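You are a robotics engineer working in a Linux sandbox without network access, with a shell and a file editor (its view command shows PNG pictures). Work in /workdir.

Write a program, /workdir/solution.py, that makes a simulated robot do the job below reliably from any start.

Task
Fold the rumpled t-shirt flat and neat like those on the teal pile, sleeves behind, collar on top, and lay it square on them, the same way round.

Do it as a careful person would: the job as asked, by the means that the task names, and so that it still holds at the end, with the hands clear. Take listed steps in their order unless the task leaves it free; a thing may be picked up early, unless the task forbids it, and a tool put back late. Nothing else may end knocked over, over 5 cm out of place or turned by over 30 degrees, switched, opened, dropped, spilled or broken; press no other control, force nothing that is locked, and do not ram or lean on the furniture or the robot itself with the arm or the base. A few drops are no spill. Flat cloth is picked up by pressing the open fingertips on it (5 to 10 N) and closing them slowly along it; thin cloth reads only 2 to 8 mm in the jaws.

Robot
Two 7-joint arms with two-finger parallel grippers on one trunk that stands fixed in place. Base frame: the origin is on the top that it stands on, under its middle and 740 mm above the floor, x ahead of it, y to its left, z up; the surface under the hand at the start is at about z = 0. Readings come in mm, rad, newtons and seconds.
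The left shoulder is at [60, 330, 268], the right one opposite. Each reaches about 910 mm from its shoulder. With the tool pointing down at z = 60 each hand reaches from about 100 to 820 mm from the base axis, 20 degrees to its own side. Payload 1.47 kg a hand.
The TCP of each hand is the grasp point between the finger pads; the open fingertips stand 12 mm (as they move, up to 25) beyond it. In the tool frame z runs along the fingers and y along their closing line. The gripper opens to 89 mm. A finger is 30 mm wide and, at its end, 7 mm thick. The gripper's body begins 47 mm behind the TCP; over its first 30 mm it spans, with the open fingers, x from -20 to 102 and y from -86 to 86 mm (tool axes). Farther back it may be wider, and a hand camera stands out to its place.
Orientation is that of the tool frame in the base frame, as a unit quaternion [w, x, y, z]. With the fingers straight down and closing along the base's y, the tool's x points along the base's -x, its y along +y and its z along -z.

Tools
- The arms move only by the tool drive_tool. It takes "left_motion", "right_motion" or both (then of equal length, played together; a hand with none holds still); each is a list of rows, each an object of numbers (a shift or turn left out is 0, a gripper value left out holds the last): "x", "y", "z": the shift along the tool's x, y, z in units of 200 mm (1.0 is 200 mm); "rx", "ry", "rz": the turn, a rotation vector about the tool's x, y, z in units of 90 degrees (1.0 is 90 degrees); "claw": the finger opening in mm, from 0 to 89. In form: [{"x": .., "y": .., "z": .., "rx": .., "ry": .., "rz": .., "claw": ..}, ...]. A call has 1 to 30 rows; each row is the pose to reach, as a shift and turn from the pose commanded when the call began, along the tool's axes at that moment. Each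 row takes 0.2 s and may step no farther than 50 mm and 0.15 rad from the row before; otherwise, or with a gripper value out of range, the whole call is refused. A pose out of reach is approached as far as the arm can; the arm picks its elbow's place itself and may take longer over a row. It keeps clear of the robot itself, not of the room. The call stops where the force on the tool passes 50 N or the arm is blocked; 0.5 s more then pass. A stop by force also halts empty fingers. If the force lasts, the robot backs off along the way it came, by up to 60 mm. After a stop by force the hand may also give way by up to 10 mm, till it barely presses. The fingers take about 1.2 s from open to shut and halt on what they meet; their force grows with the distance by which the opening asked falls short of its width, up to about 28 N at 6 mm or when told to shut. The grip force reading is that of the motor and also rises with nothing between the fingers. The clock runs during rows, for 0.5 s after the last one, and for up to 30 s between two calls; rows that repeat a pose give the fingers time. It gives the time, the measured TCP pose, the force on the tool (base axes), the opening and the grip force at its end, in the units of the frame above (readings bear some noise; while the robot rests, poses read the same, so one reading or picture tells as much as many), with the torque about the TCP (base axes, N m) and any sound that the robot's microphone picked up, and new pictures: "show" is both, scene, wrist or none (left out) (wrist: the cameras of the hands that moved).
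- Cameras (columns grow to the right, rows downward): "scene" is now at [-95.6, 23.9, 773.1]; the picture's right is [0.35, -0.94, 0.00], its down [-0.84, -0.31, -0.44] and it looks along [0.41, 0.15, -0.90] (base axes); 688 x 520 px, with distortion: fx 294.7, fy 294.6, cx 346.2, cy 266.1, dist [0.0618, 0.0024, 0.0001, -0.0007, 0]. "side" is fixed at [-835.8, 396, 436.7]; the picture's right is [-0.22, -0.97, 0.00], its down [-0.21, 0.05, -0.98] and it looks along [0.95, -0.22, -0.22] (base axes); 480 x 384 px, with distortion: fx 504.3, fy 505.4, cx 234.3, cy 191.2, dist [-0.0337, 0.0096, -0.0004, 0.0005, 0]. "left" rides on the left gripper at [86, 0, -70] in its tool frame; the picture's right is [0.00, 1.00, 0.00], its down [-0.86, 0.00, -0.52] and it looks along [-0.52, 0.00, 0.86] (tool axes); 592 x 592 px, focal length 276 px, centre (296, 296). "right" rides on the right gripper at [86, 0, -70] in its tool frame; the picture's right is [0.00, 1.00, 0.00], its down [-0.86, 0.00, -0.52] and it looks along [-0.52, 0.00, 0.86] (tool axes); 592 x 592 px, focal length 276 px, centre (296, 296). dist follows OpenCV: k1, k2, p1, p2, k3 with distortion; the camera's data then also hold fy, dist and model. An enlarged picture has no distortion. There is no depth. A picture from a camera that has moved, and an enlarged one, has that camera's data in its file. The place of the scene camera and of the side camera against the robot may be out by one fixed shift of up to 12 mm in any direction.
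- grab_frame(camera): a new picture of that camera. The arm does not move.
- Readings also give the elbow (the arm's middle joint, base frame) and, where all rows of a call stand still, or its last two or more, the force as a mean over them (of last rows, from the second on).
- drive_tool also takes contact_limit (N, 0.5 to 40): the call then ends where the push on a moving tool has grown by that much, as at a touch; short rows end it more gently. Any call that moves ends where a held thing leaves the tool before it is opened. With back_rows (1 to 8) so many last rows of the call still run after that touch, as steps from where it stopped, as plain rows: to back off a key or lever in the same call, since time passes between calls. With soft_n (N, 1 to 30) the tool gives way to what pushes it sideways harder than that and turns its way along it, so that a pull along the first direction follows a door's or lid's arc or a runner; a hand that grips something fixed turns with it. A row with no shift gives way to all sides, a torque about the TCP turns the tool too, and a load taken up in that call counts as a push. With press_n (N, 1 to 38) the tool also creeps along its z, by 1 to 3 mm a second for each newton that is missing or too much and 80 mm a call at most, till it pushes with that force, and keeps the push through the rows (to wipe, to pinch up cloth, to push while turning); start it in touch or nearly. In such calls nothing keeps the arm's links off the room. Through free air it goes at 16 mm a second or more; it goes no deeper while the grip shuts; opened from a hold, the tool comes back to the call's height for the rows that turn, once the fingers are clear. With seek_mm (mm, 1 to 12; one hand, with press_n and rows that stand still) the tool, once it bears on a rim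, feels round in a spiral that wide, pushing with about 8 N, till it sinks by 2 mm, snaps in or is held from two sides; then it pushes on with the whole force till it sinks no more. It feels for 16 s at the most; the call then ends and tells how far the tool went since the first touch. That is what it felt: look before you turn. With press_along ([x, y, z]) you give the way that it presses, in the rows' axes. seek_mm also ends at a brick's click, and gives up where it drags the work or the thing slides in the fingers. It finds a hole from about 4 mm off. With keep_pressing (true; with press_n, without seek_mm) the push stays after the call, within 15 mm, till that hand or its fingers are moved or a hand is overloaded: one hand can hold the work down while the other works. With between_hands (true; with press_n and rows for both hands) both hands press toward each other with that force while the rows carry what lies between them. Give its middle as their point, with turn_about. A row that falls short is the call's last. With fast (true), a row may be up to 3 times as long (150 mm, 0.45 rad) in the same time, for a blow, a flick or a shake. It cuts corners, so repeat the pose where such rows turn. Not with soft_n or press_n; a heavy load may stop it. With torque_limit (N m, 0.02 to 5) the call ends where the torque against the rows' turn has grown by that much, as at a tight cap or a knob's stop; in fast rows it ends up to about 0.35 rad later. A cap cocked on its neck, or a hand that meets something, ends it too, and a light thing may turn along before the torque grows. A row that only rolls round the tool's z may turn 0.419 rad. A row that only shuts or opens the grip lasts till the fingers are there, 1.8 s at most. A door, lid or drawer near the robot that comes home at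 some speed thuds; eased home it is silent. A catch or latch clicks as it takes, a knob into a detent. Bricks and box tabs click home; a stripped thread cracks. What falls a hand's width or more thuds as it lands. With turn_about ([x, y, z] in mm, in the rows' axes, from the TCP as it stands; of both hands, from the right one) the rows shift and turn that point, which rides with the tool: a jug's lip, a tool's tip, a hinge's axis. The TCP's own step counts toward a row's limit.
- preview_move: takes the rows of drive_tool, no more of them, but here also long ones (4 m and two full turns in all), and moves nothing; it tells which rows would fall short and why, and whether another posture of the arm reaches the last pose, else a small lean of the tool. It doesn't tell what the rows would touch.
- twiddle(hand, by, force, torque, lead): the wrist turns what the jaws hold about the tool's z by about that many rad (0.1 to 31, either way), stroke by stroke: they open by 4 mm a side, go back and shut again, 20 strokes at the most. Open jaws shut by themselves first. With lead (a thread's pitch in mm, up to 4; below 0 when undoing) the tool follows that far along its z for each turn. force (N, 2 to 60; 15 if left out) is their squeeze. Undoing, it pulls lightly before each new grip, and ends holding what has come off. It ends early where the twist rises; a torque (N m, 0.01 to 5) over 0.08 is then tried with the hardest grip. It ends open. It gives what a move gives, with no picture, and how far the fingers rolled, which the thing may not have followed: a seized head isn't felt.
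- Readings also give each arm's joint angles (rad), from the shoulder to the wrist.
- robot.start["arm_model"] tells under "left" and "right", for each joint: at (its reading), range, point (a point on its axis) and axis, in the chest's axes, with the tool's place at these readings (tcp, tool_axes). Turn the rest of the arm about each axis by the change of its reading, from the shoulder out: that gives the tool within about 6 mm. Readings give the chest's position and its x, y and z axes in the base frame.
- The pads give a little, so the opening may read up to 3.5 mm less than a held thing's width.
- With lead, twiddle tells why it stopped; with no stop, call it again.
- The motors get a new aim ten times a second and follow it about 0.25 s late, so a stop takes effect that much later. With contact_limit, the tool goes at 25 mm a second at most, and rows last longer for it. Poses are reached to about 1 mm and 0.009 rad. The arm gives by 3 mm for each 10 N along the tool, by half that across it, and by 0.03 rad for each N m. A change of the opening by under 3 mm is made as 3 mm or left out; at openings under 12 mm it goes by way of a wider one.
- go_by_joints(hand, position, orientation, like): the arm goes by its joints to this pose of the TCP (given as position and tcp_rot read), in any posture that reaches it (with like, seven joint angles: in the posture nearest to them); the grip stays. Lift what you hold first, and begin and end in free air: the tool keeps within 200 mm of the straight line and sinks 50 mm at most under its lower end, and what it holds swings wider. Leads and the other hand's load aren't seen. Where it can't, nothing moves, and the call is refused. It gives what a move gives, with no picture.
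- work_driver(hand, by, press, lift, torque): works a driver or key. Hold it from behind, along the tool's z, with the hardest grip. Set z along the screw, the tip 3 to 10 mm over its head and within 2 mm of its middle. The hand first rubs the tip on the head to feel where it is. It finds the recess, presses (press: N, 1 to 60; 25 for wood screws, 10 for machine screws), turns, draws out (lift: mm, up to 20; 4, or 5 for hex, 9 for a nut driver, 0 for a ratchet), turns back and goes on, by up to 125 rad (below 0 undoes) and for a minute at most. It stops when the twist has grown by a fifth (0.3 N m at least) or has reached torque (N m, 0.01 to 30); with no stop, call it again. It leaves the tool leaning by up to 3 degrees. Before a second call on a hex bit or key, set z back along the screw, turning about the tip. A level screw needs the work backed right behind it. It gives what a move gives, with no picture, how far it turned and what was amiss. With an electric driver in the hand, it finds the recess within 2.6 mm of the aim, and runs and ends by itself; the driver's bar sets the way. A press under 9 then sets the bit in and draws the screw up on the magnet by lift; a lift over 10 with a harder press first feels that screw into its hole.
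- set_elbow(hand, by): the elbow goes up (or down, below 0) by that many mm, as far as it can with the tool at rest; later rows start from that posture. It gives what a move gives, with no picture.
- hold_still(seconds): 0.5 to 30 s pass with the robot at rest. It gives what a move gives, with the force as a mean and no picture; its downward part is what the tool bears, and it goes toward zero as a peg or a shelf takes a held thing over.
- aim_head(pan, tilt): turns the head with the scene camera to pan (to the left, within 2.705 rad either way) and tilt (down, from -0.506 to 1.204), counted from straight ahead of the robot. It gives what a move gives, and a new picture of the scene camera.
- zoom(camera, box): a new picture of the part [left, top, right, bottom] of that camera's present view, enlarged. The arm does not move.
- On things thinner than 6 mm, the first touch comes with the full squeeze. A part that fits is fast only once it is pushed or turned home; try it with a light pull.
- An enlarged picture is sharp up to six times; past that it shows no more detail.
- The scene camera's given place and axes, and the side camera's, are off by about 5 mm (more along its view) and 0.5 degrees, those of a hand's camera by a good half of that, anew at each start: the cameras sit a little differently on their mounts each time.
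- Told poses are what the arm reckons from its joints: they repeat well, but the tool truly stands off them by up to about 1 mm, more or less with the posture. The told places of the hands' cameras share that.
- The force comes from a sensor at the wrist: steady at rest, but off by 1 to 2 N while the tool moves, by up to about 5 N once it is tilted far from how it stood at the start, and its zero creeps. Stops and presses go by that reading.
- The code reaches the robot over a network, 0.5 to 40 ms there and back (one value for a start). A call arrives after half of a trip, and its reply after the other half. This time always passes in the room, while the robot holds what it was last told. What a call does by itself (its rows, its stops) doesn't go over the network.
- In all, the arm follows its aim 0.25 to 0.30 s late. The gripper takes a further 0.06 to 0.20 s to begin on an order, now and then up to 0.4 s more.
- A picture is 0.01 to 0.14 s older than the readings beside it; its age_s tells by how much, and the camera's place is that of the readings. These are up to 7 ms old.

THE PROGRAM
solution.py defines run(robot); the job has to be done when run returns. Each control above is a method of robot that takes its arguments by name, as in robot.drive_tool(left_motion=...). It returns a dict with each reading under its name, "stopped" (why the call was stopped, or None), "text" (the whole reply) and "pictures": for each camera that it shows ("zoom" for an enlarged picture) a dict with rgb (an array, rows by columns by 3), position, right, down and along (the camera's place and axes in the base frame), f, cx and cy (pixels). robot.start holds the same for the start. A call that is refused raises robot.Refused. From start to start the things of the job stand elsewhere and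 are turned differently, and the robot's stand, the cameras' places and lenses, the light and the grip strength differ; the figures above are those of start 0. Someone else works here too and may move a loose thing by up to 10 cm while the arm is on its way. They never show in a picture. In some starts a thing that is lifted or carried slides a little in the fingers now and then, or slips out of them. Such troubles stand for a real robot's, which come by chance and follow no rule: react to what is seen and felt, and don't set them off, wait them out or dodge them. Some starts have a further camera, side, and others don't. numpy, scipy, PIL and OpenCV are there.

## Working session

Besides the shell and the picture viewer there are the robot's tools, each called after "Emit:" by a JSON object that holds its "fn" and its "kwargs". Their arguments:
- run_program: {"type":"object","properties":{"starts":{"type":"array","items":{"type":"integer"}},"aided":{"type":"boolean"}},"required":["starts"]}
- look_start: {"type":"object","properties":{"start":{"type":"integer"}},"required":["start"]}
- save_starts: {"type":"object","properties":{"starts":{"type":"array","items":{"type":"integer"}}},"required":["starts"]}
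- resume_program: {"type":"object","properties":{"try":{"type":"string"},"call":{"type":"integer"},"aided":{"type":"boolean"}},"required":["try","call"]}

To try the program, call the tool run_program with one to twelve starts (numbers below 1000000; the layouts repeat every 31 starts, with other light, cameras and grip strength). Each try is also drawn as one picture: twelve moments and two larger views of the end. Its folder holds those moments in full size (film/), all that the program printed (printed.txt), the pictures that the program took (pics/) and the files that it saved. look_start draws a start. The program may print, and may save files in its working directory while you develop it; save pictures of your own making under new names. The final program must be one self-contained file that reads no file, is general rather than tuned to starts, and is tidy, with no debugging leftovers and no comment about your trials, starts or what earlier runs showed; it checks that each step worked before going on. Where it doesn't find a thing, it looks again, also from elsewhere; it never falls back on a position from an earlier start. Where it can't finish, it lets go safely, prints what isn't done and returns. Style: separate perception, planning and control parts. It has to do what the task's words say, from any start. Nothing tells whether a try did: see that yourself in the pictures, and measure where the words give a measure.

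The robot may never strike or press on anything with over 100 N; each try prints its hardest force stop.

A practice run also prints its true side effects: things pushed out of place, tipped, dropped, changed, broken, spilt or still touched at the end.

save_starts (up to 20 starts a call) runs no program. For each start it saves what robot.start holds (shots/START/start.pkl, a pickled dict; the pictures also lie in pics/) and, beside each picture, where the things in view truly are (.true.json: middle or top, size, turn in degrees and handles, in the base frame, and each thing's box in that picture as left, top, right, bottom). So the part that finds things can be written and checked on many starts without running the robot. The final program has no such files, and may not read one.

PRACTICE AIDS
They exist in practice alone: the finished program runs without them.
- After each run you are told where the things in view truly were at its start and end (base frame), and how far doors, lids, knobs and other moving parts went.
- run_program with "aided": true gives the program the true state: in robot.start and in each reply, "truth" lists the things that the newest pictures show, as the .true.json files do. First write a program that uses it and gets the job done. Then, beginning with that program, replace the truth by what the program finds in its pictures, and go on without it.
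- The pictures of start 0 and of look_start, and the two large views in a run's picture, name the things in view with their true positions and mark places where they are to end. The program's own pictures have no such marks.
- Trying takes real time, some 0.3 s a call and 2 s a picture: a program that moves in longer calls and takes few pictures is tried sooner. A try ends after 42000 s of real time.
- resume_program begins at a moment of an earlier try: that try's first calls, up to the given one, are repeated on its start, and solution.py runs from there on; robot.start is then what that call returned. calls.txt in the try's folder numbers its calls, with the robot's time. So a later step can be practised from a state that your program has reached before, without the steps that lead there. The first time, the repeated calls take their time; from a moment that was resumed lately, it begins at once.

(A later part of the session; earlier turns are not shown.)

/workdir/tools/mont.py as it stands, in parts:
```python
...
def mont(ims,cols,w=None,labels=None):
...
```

View /workdir/view/a.png

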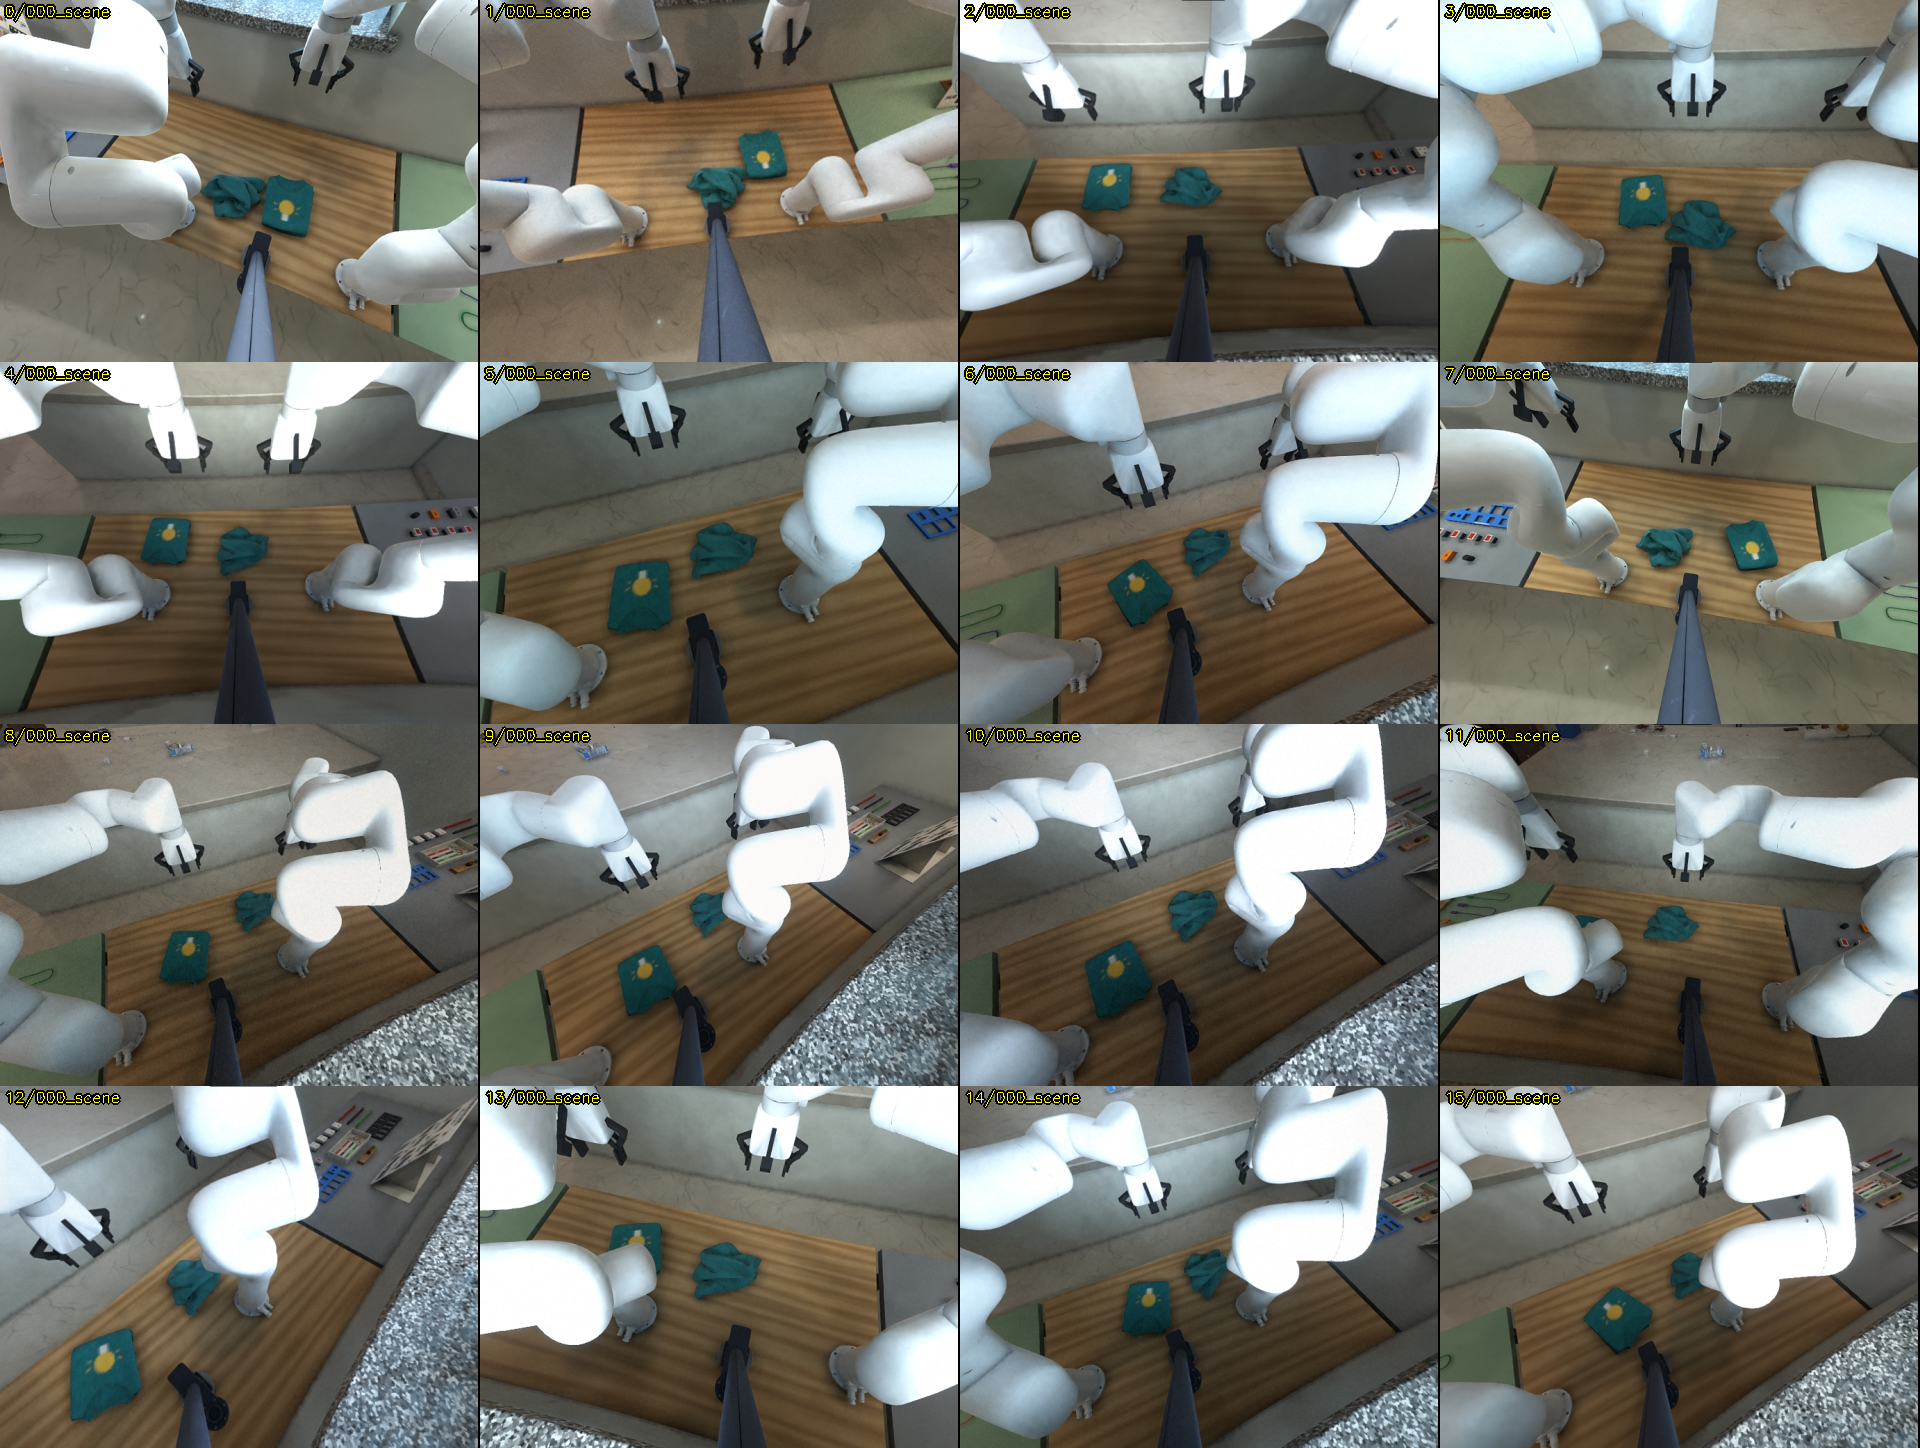

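View /workdir/view/b.png

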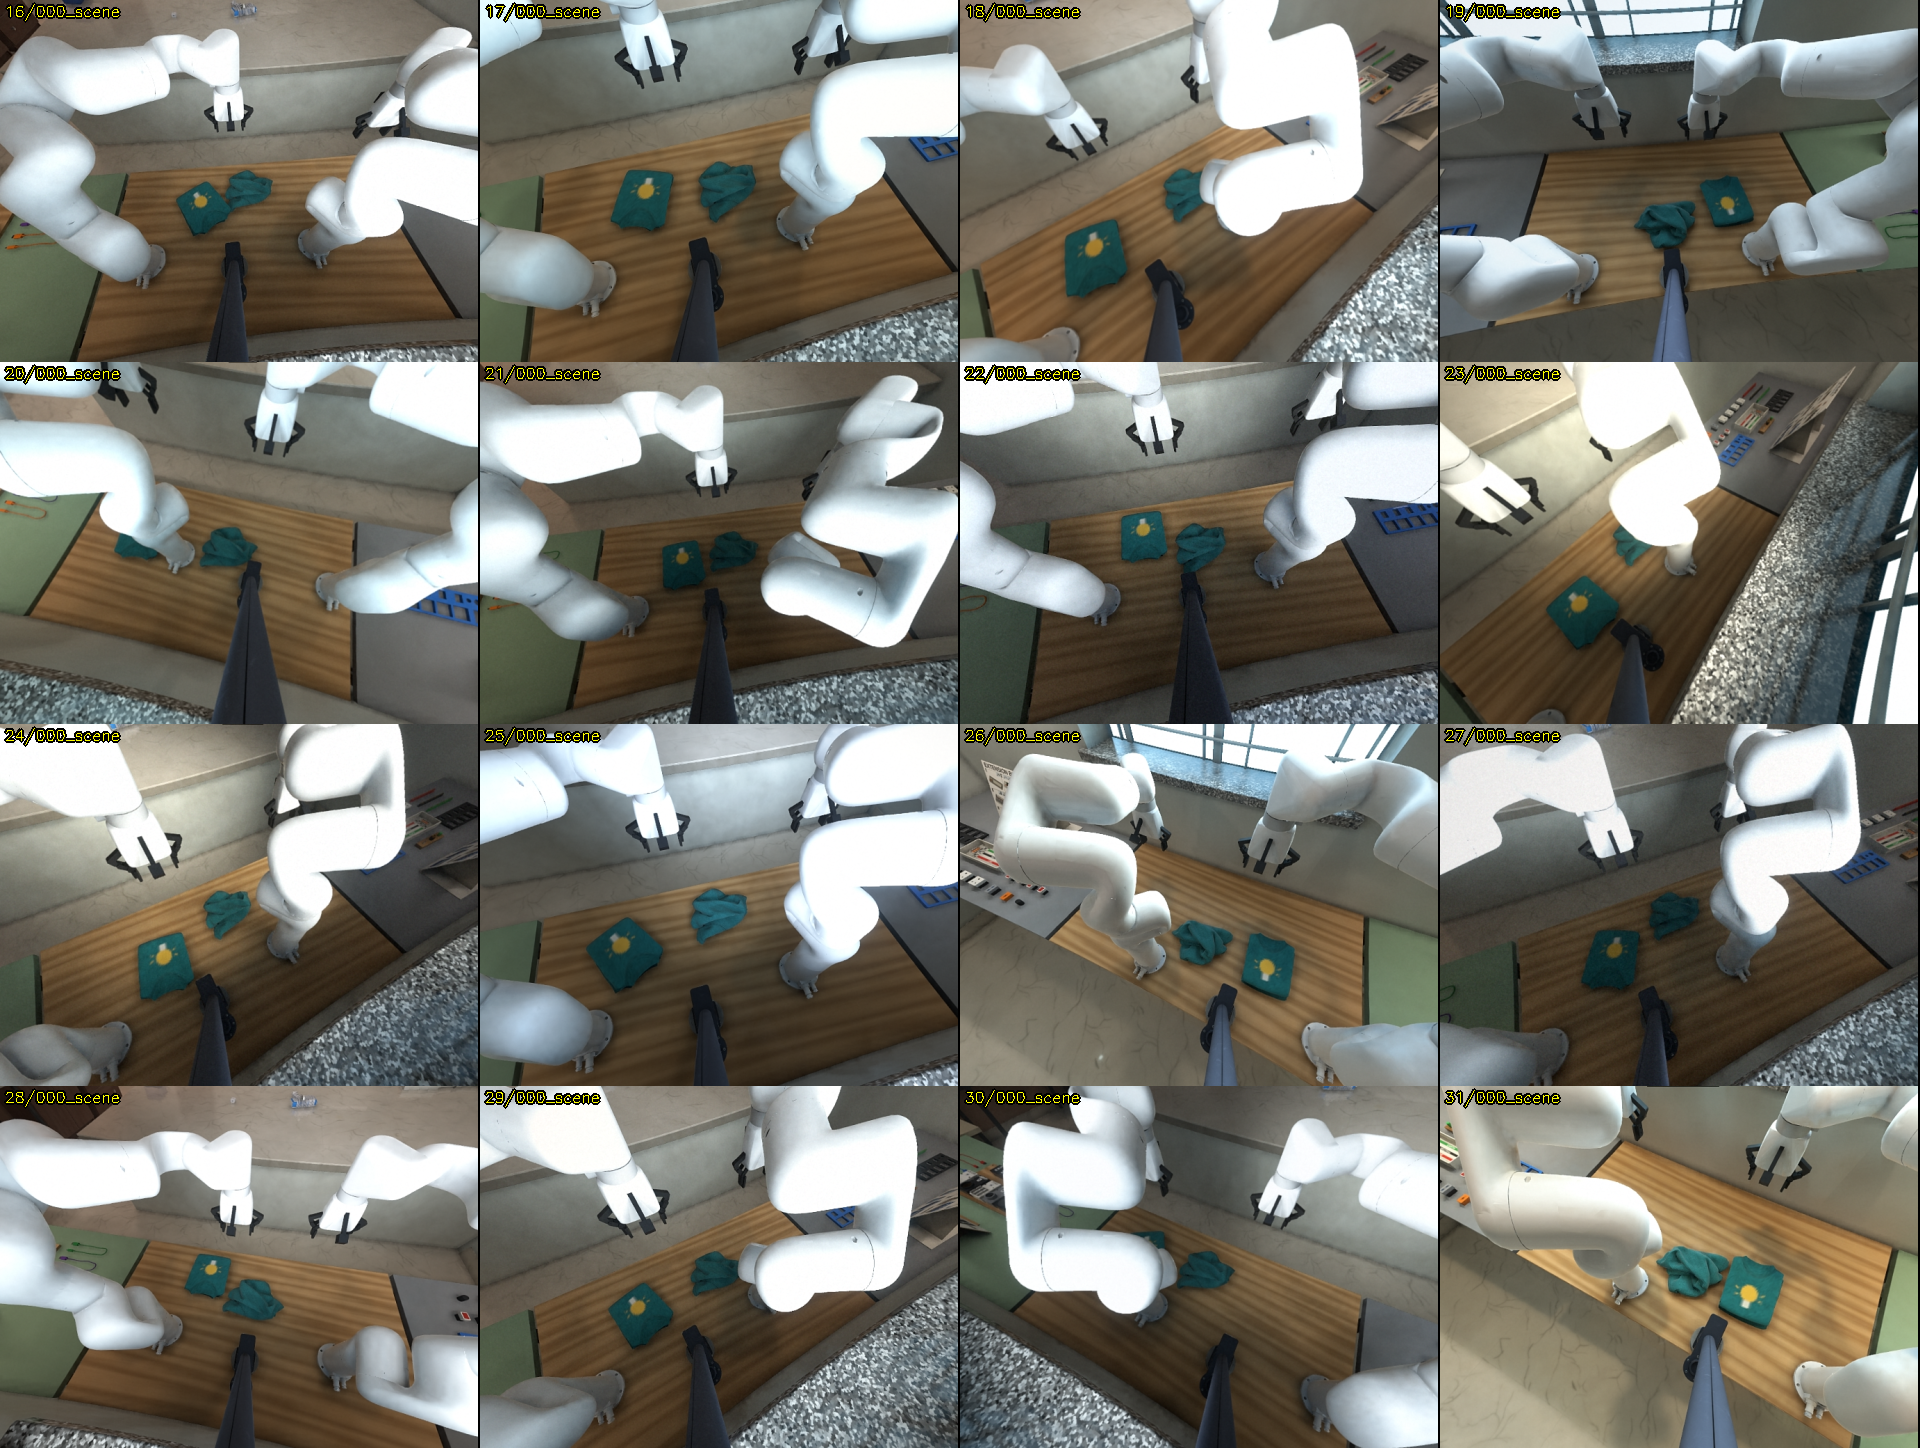

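```bash
cd /workdir; cat > tools/geo.py <<'E'
import numpy as np,cv2,pickle,json
def project(cam,P):
    P=np.asarray(P,float)-np.asarray(cam['position'])
    x=P@np.asarray(cam['right']);y=P@np.asarray(cam['down']);z=P@np.asarray(cam['along'])
    zz=np.maximum(z,1e-3)
    x=x/zz;y=y/zz
    d=cam.get('dist')
    if d is not None:
        r2=np.minimum(x*x+y*y,50);k=1+d[0]*r2+d[1]*r2*r2+d[4]*r2**3
        x,y=x*k+2*d[2]*x*y+d[3]*(r2+2*x*x),y*k+d[2]*(r2+2*y*y)+2*d[3]*x*y
    u=cam['f']*x+cam['cx'];v=cam.get('fy',cam['f'])*y+cam['cy']
    u=np.where(z>1,u,-1e4);v=np.where(z>1,v,-1e4)
    return np.stack([u,v],-1)
def topdown(cam,z=0,x0=-400,x1=800,y0=-900,y1=900,res=2.0):
    xs=x1-(np.arange(int((x1-x0)/res))+.5)*res; ys=y1-(np.arange(int((y1-y0)/res))+.5)*res
    X,Y=np.meshgrid(xs,ys,indexing='ij')
    uv=project(cam,np.stack([X,Y,np.full_like(X,z)],-1)).astype(np.float32)-0.5
    return cv2.remap(np.ascontiguousarray(cam['rgb']),uv[...,0],uv[...,1],cv2.INTER_LINEAR)
def grid(im,x0=-400,x1=800,y0=-900,y1=900,res=2.0,step=100):
    im=im.copy()
    for x in range(int(np.ceil(x0/step))*step,x1+1,step):
        r=int((x1-x)/res); im[max(r,0):r+1]=im[max(r,0):r+1]//2+(127 if x%500==0 else 60)
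        cv2.putText(im,str(x),(2,r-2),0,0.35,(255,255,0),1)
    for y in range(int(np.ceil(y0/step))*step,y1+1,step):
        c=int((y1-y)/res); im[:,max(c,0):c+1]=im[:,max(c,0):c+1]//2+(127 if y%500==0 else 60)
        cv2.putText(im,str(y),(c+2,im.shape[0]-4),0,0.35,(255,255,0),1)
    return im
def loadpic(png):
    c=json.load(open(png[:-4]+'.json')); c['rgb']=cv2.imread(png)[...,::-1].copy(); return c
E
python3 - <<'E'
import sys; sys.path.insert(0,'tools')
from geo import *; from mont import mont
for k,S in enumerate([[0,1,7,19,26,2,3,4,5],[6,8,11,12,13,16,20,28,30]]):
    ims=[]
    for s in S:
        d=pickle.load(open(f'shots/{s}/start.pkl','rb'))
        ims.append(grid(topdown(d['pictures']['scene'],res=3),res=3)[...,::-1].copy())
    cv2.imwrite(f'view/{"ab"[k]}.png',mont(ims,3,600,S))
for s in range(31):
    t=json.load(open(f'shots/{s}/pics/000_scene.true.json'))['things'][0]
    c=np.array(t['centre'][:2]); oc=np.array(t['own_corners'])[:,:2]-c; n=np.array(t['neck'][:2])-c
    a=np.arctan2(n[1],n[0]); R=np.array([[np.cos(a),np.sin(a)],[-np.sin(a),np.cos(a)]])
    print(s,round(np.degrees(a)),np.round(oc@R.T).tolist(),np.round(np.linalg.norm(n)),t['top_z'])
E
```

```text
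0 89 [[-8.0, -17.0], [51.0, 16.0], [87.0, 38.0], [-74.0, -66.0]] 115.0 73.0
1 69 [[-7.0, -18.0], [51.0, 16.0], [86.0, 37.0], [-73.0, -66.0]] 115.0 73.0
2 -113 [[-6.0, -18.0], [51.0, 16.0], [87.0, 38.0], [-73.0, -66.0]] 115.0 73.0
3 -113 [[-6.0, -18.0], [51.0, 16.0], [87.0, 38.0], [-73.0, -65.0]] 116.0 73.0
4 -81 [[-7.0, -17.0], [51.0, 16.0], [87.0, 38.0], [-74.0, -65.0]] 115.0 73.0
5 -104 [[-7.0, -18.0], [51.0, 16.0], [86.0, 38.0], [-74.0, -66.0]] 114.0 73.0
6 -82 [[-7.0, -18.0], [51.0, 16.0], [87.0, 37.0], [-74.0, -66.0]] 115.0 73.0
7 83 [[-6.0, -18.0], [52.0, 16.0], [87.0, 38.0], [-73.0, -67.0]] 115.0 73.0
8 -84 [[-7.0, -17.0], [51.0, 16.0], [86.0, 38.0], [-73.0, -66.0]] 115.0 73.0
9 -89 [[-6.0, -17.0], [51.0, 17.0], [87.0, 38.0], [-74.0, -65.0]] 115.0 73.0
10 -82 [[-7.0, -18.0], [51.0, 16.0], [87.0, 37.0], [-74.0, -66.0]] 115.0 73.0
11 -100 [[-7.0, -18.0], [51.0, 16.0], [87.0, 37.0], [-74.0, -66.0]] 115.0 73.0
12 -92 [[-7.0, -17.0], [50.0, 17.0], [87.0, 38.0], [-74.0, -66.0]] 114.0 73.0
13 -72 [[-7.0, -18.0], [50.0, 16.0], [87.0, 38.0], [-74.0, -66.0]] 114.0 73.0
14 -66 [[-7.0, -18.0], [51.0, 16.0], [87.0, 38.0], [-73.0, -66.0]] 115.0 73.0
15 -102 [[-7.0, -18.0], [51.0, 16.0], [87.0, 38.0], [-74.0, -66.0]] 115.0 73.0
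16 -87 [[-7.0, -18.0], [51.0, 15.0], [87.0, 38.0], [-74.0, -65.0]] 115.0 73.0
17 -78 [[-7.0, -18.0], [50.0, 16.0], [86.0, 38.0], [-74.0, -66.0]] 114.0 73.0
18 -97 [[-7.0, -18.0], [51.0, 16.0], [87.0, 38.0], [-73.0, -66.0]] 115.0 73.0
19 75 [[-8.0, -18.0], [51.0, 16.0], [86.0, 38.0], [-74.0, -66.0]] 115.0 73.0
20 -88 [[-7.0, -18.0], [51.0, 16.0], [87.0, 38.0], [-73.0, -65.0]] 115.0 73.0
21 -97 [[-7.0, -18.0], [51.0, 16.0], [87.0, 38.0], [-74.0, -65.0]] 115.0 73.0
22 -75 [[-7.0, -18.0], [52.0, 16.0], [87.0, 37.0], [-74.0, -66.0]] 116.0 73.0
23 -106 [[-7.0, -18.0], [50.0, 16.0], [87.0, 38.0], [-74.0, -66.0]] 114.0 73.0
24 -86 [[-6.0, -18.0], [51.0, 15.0], [88.0, 38.0], [-74.0, -66.0]] 115.0 73.0
25 -87 [[-7.0, -18.0], [51.0, 16.0], [87.0, 39.0], [-74.0, -66.0]] 115.0 73.0
26 82 [[-7.0, -17.0], [51.0, 16.0], [87.0, 37.0], [-74.0, -65.0]] 115.0 73.0
27 -96 [[-6.0, -18.0], [51.0, 15.0], [88.0, 37.0], [-74.0, -66.0]] 116.0 73.0
28 -107 [[-6.0, -18.0], [52.0, 15.0], [88.0, 38.0], [-73.0, -66.0]] 116.0 73.0
29 -113 [[-6.0, -18.0], [51.0, 16.0], [87.0, 38.0], [-73.0, -65.0]] 116.0 73.0
30 -74 [[-6.0, -18.0], [51.0, 16.0], [87.0, 38.0], [-74.0, -67.0]] 115.0 73.0
```

View /workdir/view/a.png

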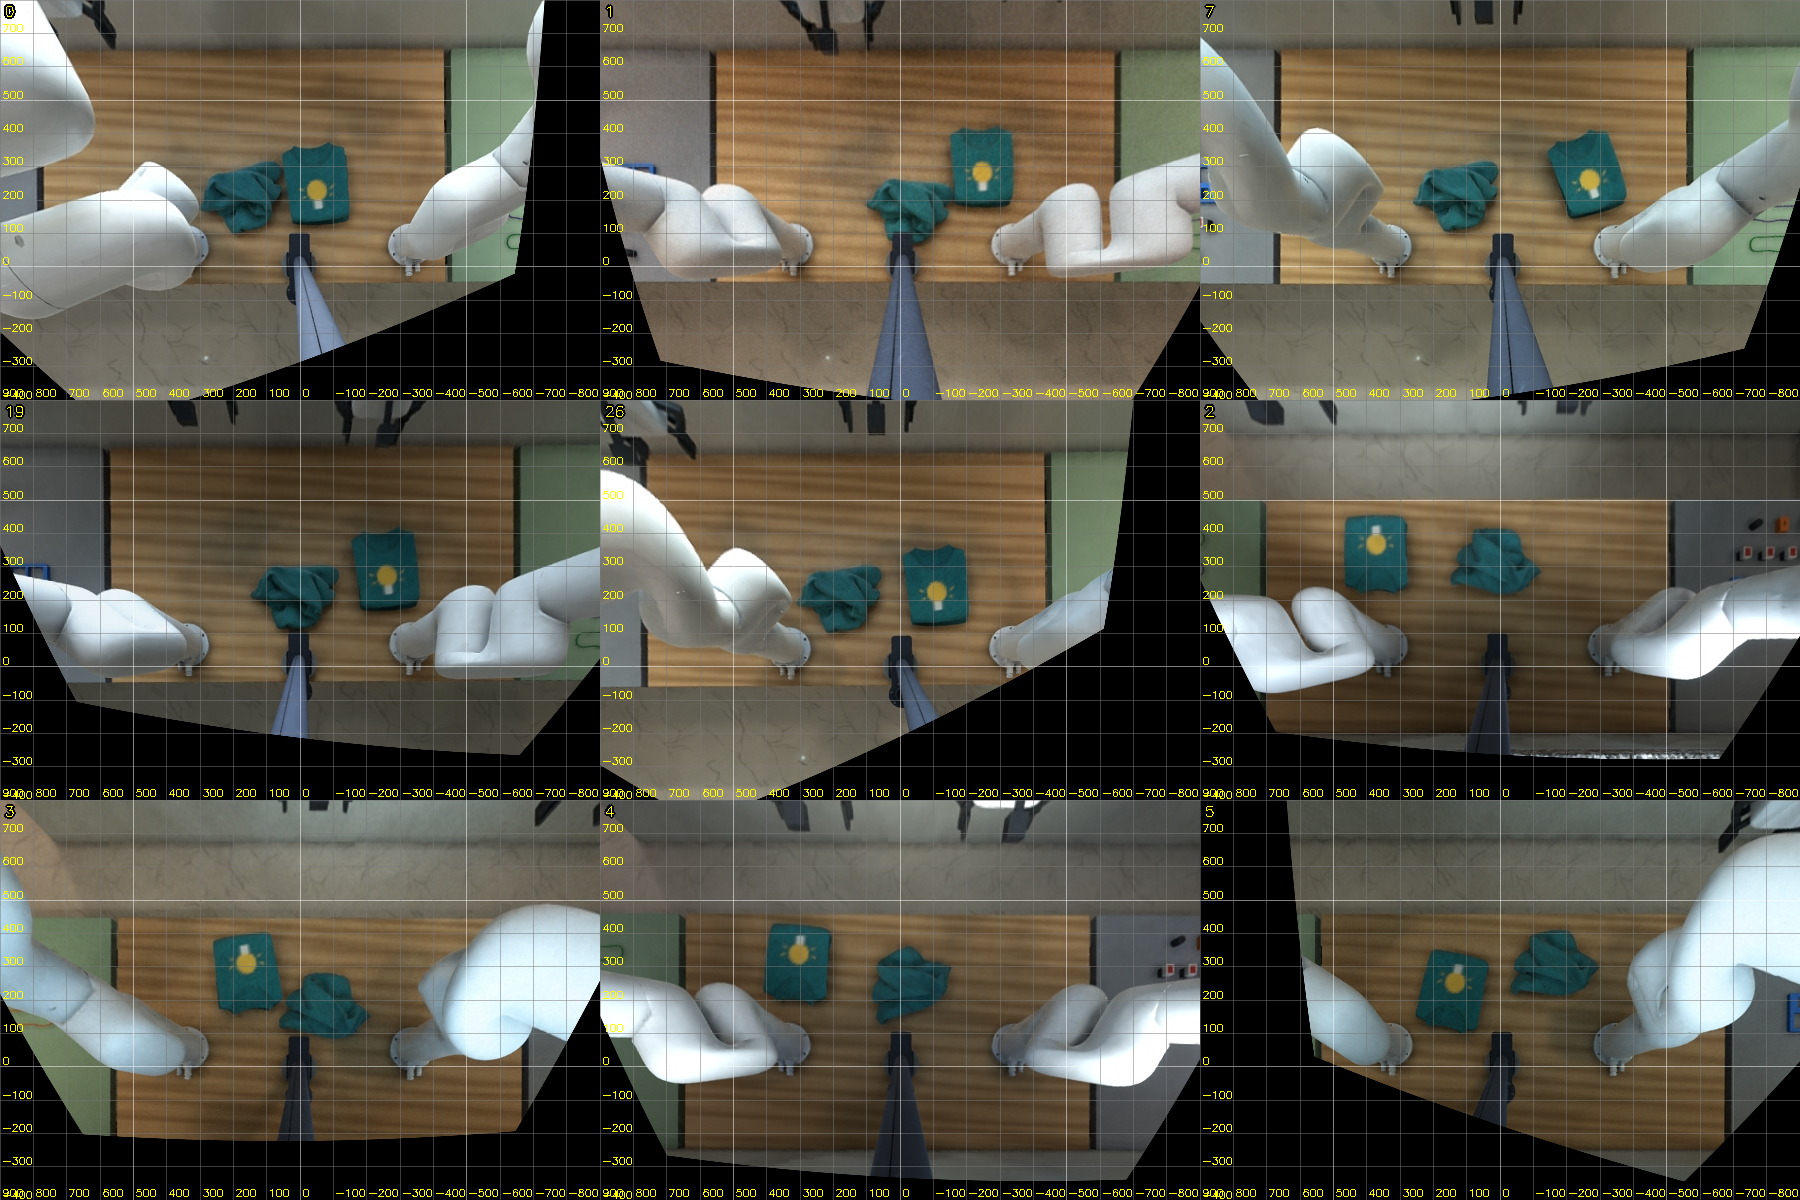

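View /workdir/view/b.png

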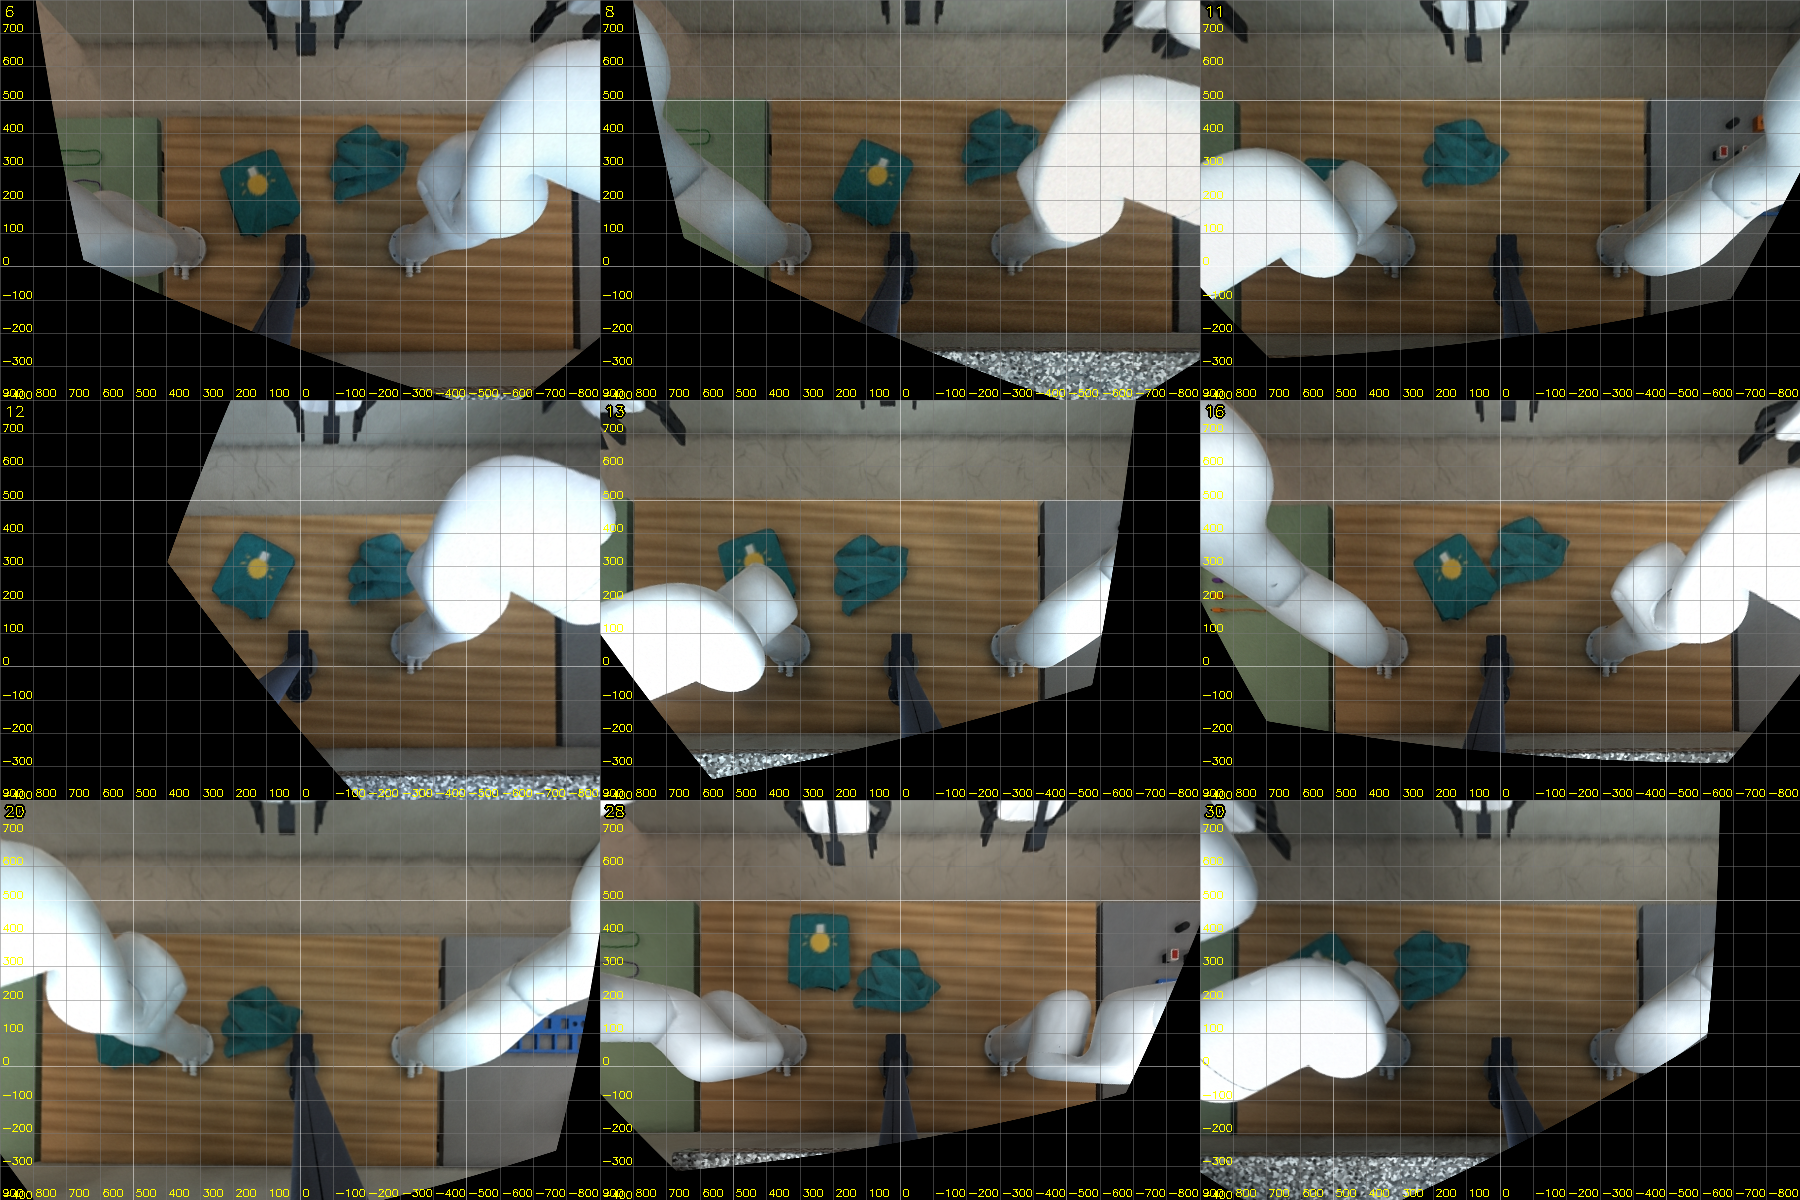

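```bash
cd /workdir; mkdir -p exp; cat > exp/lib0.py <<'E'
import time
import numpy as np, cv2
from scipy.spatial.transform import Rotation as Rot
HANDS=('left','right')
DOWN=np.diag([-1.,1.,-1.])
def rot(axis,deg): 
    a=np.asarray(axis,float); return Rot.from_rotvec(a/np.linalg.norm(a)*np.radians(deg)).as_matrix()
def Rz(d): return rot([0,0,1],d)
def Rx(d): return rot([1,0,0],d)
def Ry(d): return rot([0,1,0],d)
def down(yaw=0): return Rz(yaw)@DOWN
def q2R(q): return Rot.from_quat([q[1],q[2],q[3],q[0]]).as_matrix()
def R2q(R):
    q=Rot.from_matrix(R).as_quat(); return [float(q[3]),float(q[0]),float(q[1]),float(q[2])]
def V(*a): return np.array(a,float)
class Bot:
    def __init__(s,robot):
        s.r=robot; s.last=dict(robot.start); s.t0=time.time()
    def upd(s,rep):
        s.last.update(rep)
        if rep.get('stopped'): print('  stopped:',rep['stopped'])
        return rep
    def pos(s,h): return np.array(s.last[h+'_position'],float)
    def R(s,h): return q2R(s.last[h+'_tcp_rot'])
    def row(s,h,p,R,claw=None):
        R0=s.R(h); d=R0.T@(p-s.pos(h))/200; w=Rot.from_matrix(R0.T@R).as_rotvec()/(np.pi/2)
        r=dict(zip(('x','y','z','rx','ry','rz'),map(float,[*d,*w])))
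        if claw is not None: r['claw']=float(claw)
        return r
    def play(s,paths,**kw):
        n=max(len(p) for p in paths.values())
        for i in range(0,n,30):
            m={h+'_motion':[s.row(h,*p[min(j,len(p)-1)]) for j in range(i,min(n,i+30))] for h,p in paths.items()}
            rep=s.upd(s.r.drive_tool(**m,**kw))
            if rep['stopped']: break
        return rep
    def path(s,goals,step=45,turn=0.13):
        # goals: hand -> list of (p,R[,claw]) waypoints, equal counts
        cur={h:(s.pos(h),s.R(h)) for h in goals}; out={h:[] for h in goals}
        for k in range(len(next(iter(goals.values())))):
            n=1; seg={}
            for h,g in goals.items():
                p,R=g[k][0],g[k][1]; c=g[k][2] if len(g[k])>2 else None
                p=cur[h][0] if p is None else np.array(p,float); R=cur[h][1] if R is None else R
                w=Rot.from_matrix(cur[h][1].T@R).as_rotvec()
                n=max(n,int(np.ceil(np.linalg.norm(p-cur[h][0])/step)),int(np.ceil(np.linalg.norm(w)/turn))); seg[h]=(p,R,w,c)
            for h,(p,R,w,c) in seg.items():
                for i in range(1,n+1):
                    out[h].append((cur[h][0]+(p-cur[h][0])*i/n,cur[h][1]@Rot.from_rotvec(w*i/n).as_matrix(),c))
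                cur[h]=(p,R)
        return out
    def go(s,left=None,right=None,step=45,turn=0.13,**kw):
        g={h:(v if isinstance(v,list) else [v]) for h,v in (('left',left),('right',right)) if v is not None}
        return s.play(s.path(g,step,turn),**kw)
    def claw(s,hs,c,n=1,**kw):
        if isinstance(hs,str): hs=[hs]
        return s.upd(s.r.drive_tool(**{h+'_motion':[{'claw':float(c)}]*n for h in hs},**kw))
    def pic(s,cam):
        rep=s.r.grab_frame(camera=cam); s.tr(rep); return rep['pictures'][cam]
    def zoom(s,cam,box):
        rep=s.r.zoom(camera=cam,box=box); return rep['pictures']['zoom']
    def head(s,pan,tilt):
        rep=s.upd(s.r.aim_head(pan=pan,tilt=tilt)); s.tr(rep); return rep['pictures']['scene']
    def tr(s,rep):
        t=rep.get('truth')
        if t:
            if isinstance(t,dict): t=t.get('things',t)
            for x in t:
                if x['name']=='teal t-shirt': print('   truth',{k:v for k,v in x.items() if k not in('name','box')})
    def st(s,tag=''):
        l=s.last
        print(f"[{tag}] t={l['t']} real={time.time()-s.t0:.0f}")
        for h in HANDS: print('  ',h,l[h+'_position'],'F',l[h+'_contact_force'],'open',l[h+'_opening'],'ff',l[h+'_finger_force'],'q',l[h+'_joint angles'],'elb',l[h+'_elbow'])
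E
cat > exp/e1.py <<'E'
def run(robot):
    b=Bot(robot); b.st('start')
    print(robot.start.get('truth'))
    b.head(0,1.15)
    b.zoom('scene',[220,170,480,370])
    b.go(left=(V(260,123,200),Ry(25)@down(0)),right=(V(300,-238,220),Ry(25)@down(0))); b.st('over')
    b.pic('left'); b.pic('right')
    b.go(left=(V(213,123,110),down(0),60),right=(V(330,-330,330),down(0))); b.st('pre')
    r=b.go(left=(V(213,123,45),down(0)),contact_limit=5); b.st('down'); print(r['text'])
    b.pic('left')
    r=b.claw('left',0); b.st('shut'); print(r['text'])
    b.pic('left')
    b.go(left=(V(300,123,300),down(0))); b.st('lift')
    b.pic('scene'); b.pic('side')
    b.go(left=(V(380,123,560),down(0))); b.st('lift')
    b.head(0,0.7); b.pic('side')
E
cat exp/lib0.py exp/e1.py > solution.py
```

```text
(no output)
```

Emit:
{"fn": "run_program", "kwargs": {"starts": [7], "aided": true}}

```text
start 7: the program ran to its end; ended at 15 s after 16 calls; force stops 0; side effects: none; picture: runs/004_start7/film.png
truly, at the start (base frame, mm): teal t-shirt middle [213.0, 123.0, 26.0], its own corners (two of the hem, then the upper outer ends) [[230.0, 115.0, 1.0], [203.0, 176.0, 1.0], [185.0, 214.0, 5.0], [271.0, 43.0, 1.0]], the middle of its top edge [226.0, 237.0, 1.0], 24% lying open; folded teal t-shirt middle [268.0, -238.0, 31.0], turned -71.0 degrees; folded teal t-shirt middle [271.0, -243.0, 10.0], turned -74.0 degrees
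truly, at the end (base frame, mm): teal t-shirt middle [213.0, 123.0, 26.0], its own corners (two of the hem, then the upper outer ends) [[230.0, 115.0, 1.0], [203.0, 176.0, 1.0], [185.0, 214.0, 5.0], [271.0, 43.0, 1.0]], the middle of its top edge [226.0, 237.0, 1.0], 24% lying open; folded teal t-shirt middle [268.0, -238.0, 31.0], turned -71.0 degrees; folded teal t-shirt middle [271.0, -243.0, 10.0], turned -74.0 degrees
[0.0, -0.01, 0.0]
right_opening: 88.8
right_finger_force: 0.1
right_joint angles: [0.459, -0.756, -0.297, 2.346, -0.208, 1.536, -2.89]
right_elbow: [-80.0, -416.9, 515.9]
left joints allow a turn about the tool's z of: [0.0, 0.0]
chest position: [0.0, 0.0, 268.1]
chest axes: [[1.0, 0.0, 0.0], [0.0, 1.0, 0.0], [0.0, 0.0, 1.0]]
head pan, tilt: [-0.002, 1.15]
   truth {'centre': [213.0, 123.0, 26.0], 'corners': [[301.0, 21.0, 7.0], [260.0, 228.0, 8.0], [107.0, 171.0, 5.0], [142.0, 52.0, 31.0]], 'top_z': 72.0, 'own_corners': [[230.0, 115.0, 1.0], [203.0, 176.0, 1.0], [185.0, 214.0, 5.0], [271.0, 43.0, 1.0]], 'lies_open': 0.24, 'neck': [226.0, 237.0, 1.0]}
[lift] t=11.8 real=88
   left [300.4, 123.3, 300.7] F [0.0, 0.2, -0.1] open 0.0 ff 15.1 q [-0.859, -1.274, 0.826, 2.248, 0.838, 1.899, 2.932] elb [-86.9, 101.2, 387.9]
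   right [330.6, -329.8, 330.1] F [-0.2, -0.1, 0.2] open 88.8 ff 0.1 q [0.459, -0.756, -0.297, 2.347, -0.208, 1.536, -2.89] elb [-80.0, -416.9, 515.9]
   truth {'centre': [213.0, 123.0, 26.0], 'corners': [[301.0, 21.0, 7.0], [260.0, 228.0, 8.0], [107.0, 171.0, 5.0], [142.0, 52.0, 31.0]], 'top_z': 73.0, 'own_corners': [[230.0, 115.0, 1.0], [203.0, 176.0, 1.0], [185.0, 214.0, 5.0], [271.0, 43.0, 1.0]], 'lies_open': 0.24, 'neck': [226.0, 237.0, 1.0]}
   truth {'centre': [213.0, 123.0, 26.0], 'corners': [[301.0, 21.0, 7.0], [260.0, 228.0, 8.0], [107.0, 171.0, 5.0], [142.0, 52.0, 31.0]], 'top_z': 73.0, 'own_corners': [[230.0, 115.0, 1.0], [203.0, 176.0, 1.0], [185.0, 214.0, 5.0], [271.0, 43.0, 1.0]], 'lies_open': 0.24, 'neck': [226.0, 237.0, 1.0]}
[lift] t=13.8 real=95
   left [380.2, 123.6, 559.5] F [0.1, 0.2, 0.0] open 0.0 ff 14.7 q [-1.726, -0.728, 0.881, 0.895, 1.009, 2.496, 3.058] elb [126.0, 168.0, 509.0]
   right [330.6, -329.6, 330.0] F [0.1, 0.1, 0.3] open 88.8 ff 0.0 q [0.459, -0.756, -0.297, 2.347, -0.208, 1.536, -2.889] elb [-80.0, -416.9, 515.9]
   truth {'centre': [213.0, 123.0, 26.0], 'corners': [[301.0, 21.0, 7.0], [260.0, 228.0, 8.0], [107.0, 171.0, 5.0], [142.0, 52.0, 31.0]], 'top_z': 73.0, 'own_corners': [[230.0, 115.0, 1.0], [203.0, 176.0, 1.0], [185.0, 214.0, 5.0], [271.0, 43.0, 1.0]], 'lies_open': 0.24, 'neck': [226.0, 237.0, 1.0]}
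   truth {'centre': [213.0, 123.0, 26.0], 'corners': [[301.0, 21.0, 7.0], [260.0, 228.0, 8.0], [107.0, 171.0, 5.0], [142.0, 52.0, 31.0]], 'top_z': 73.0, 'own_corners': [[230.0, 115.0, 1.0], [203.0, 176.0, 1.0], [185.0, 214.0, 5.0], [271.0, 43.0, 1.0]], 'lies_open': 0.24, 'neck': [226.0, 237.0, 1.0]}
```

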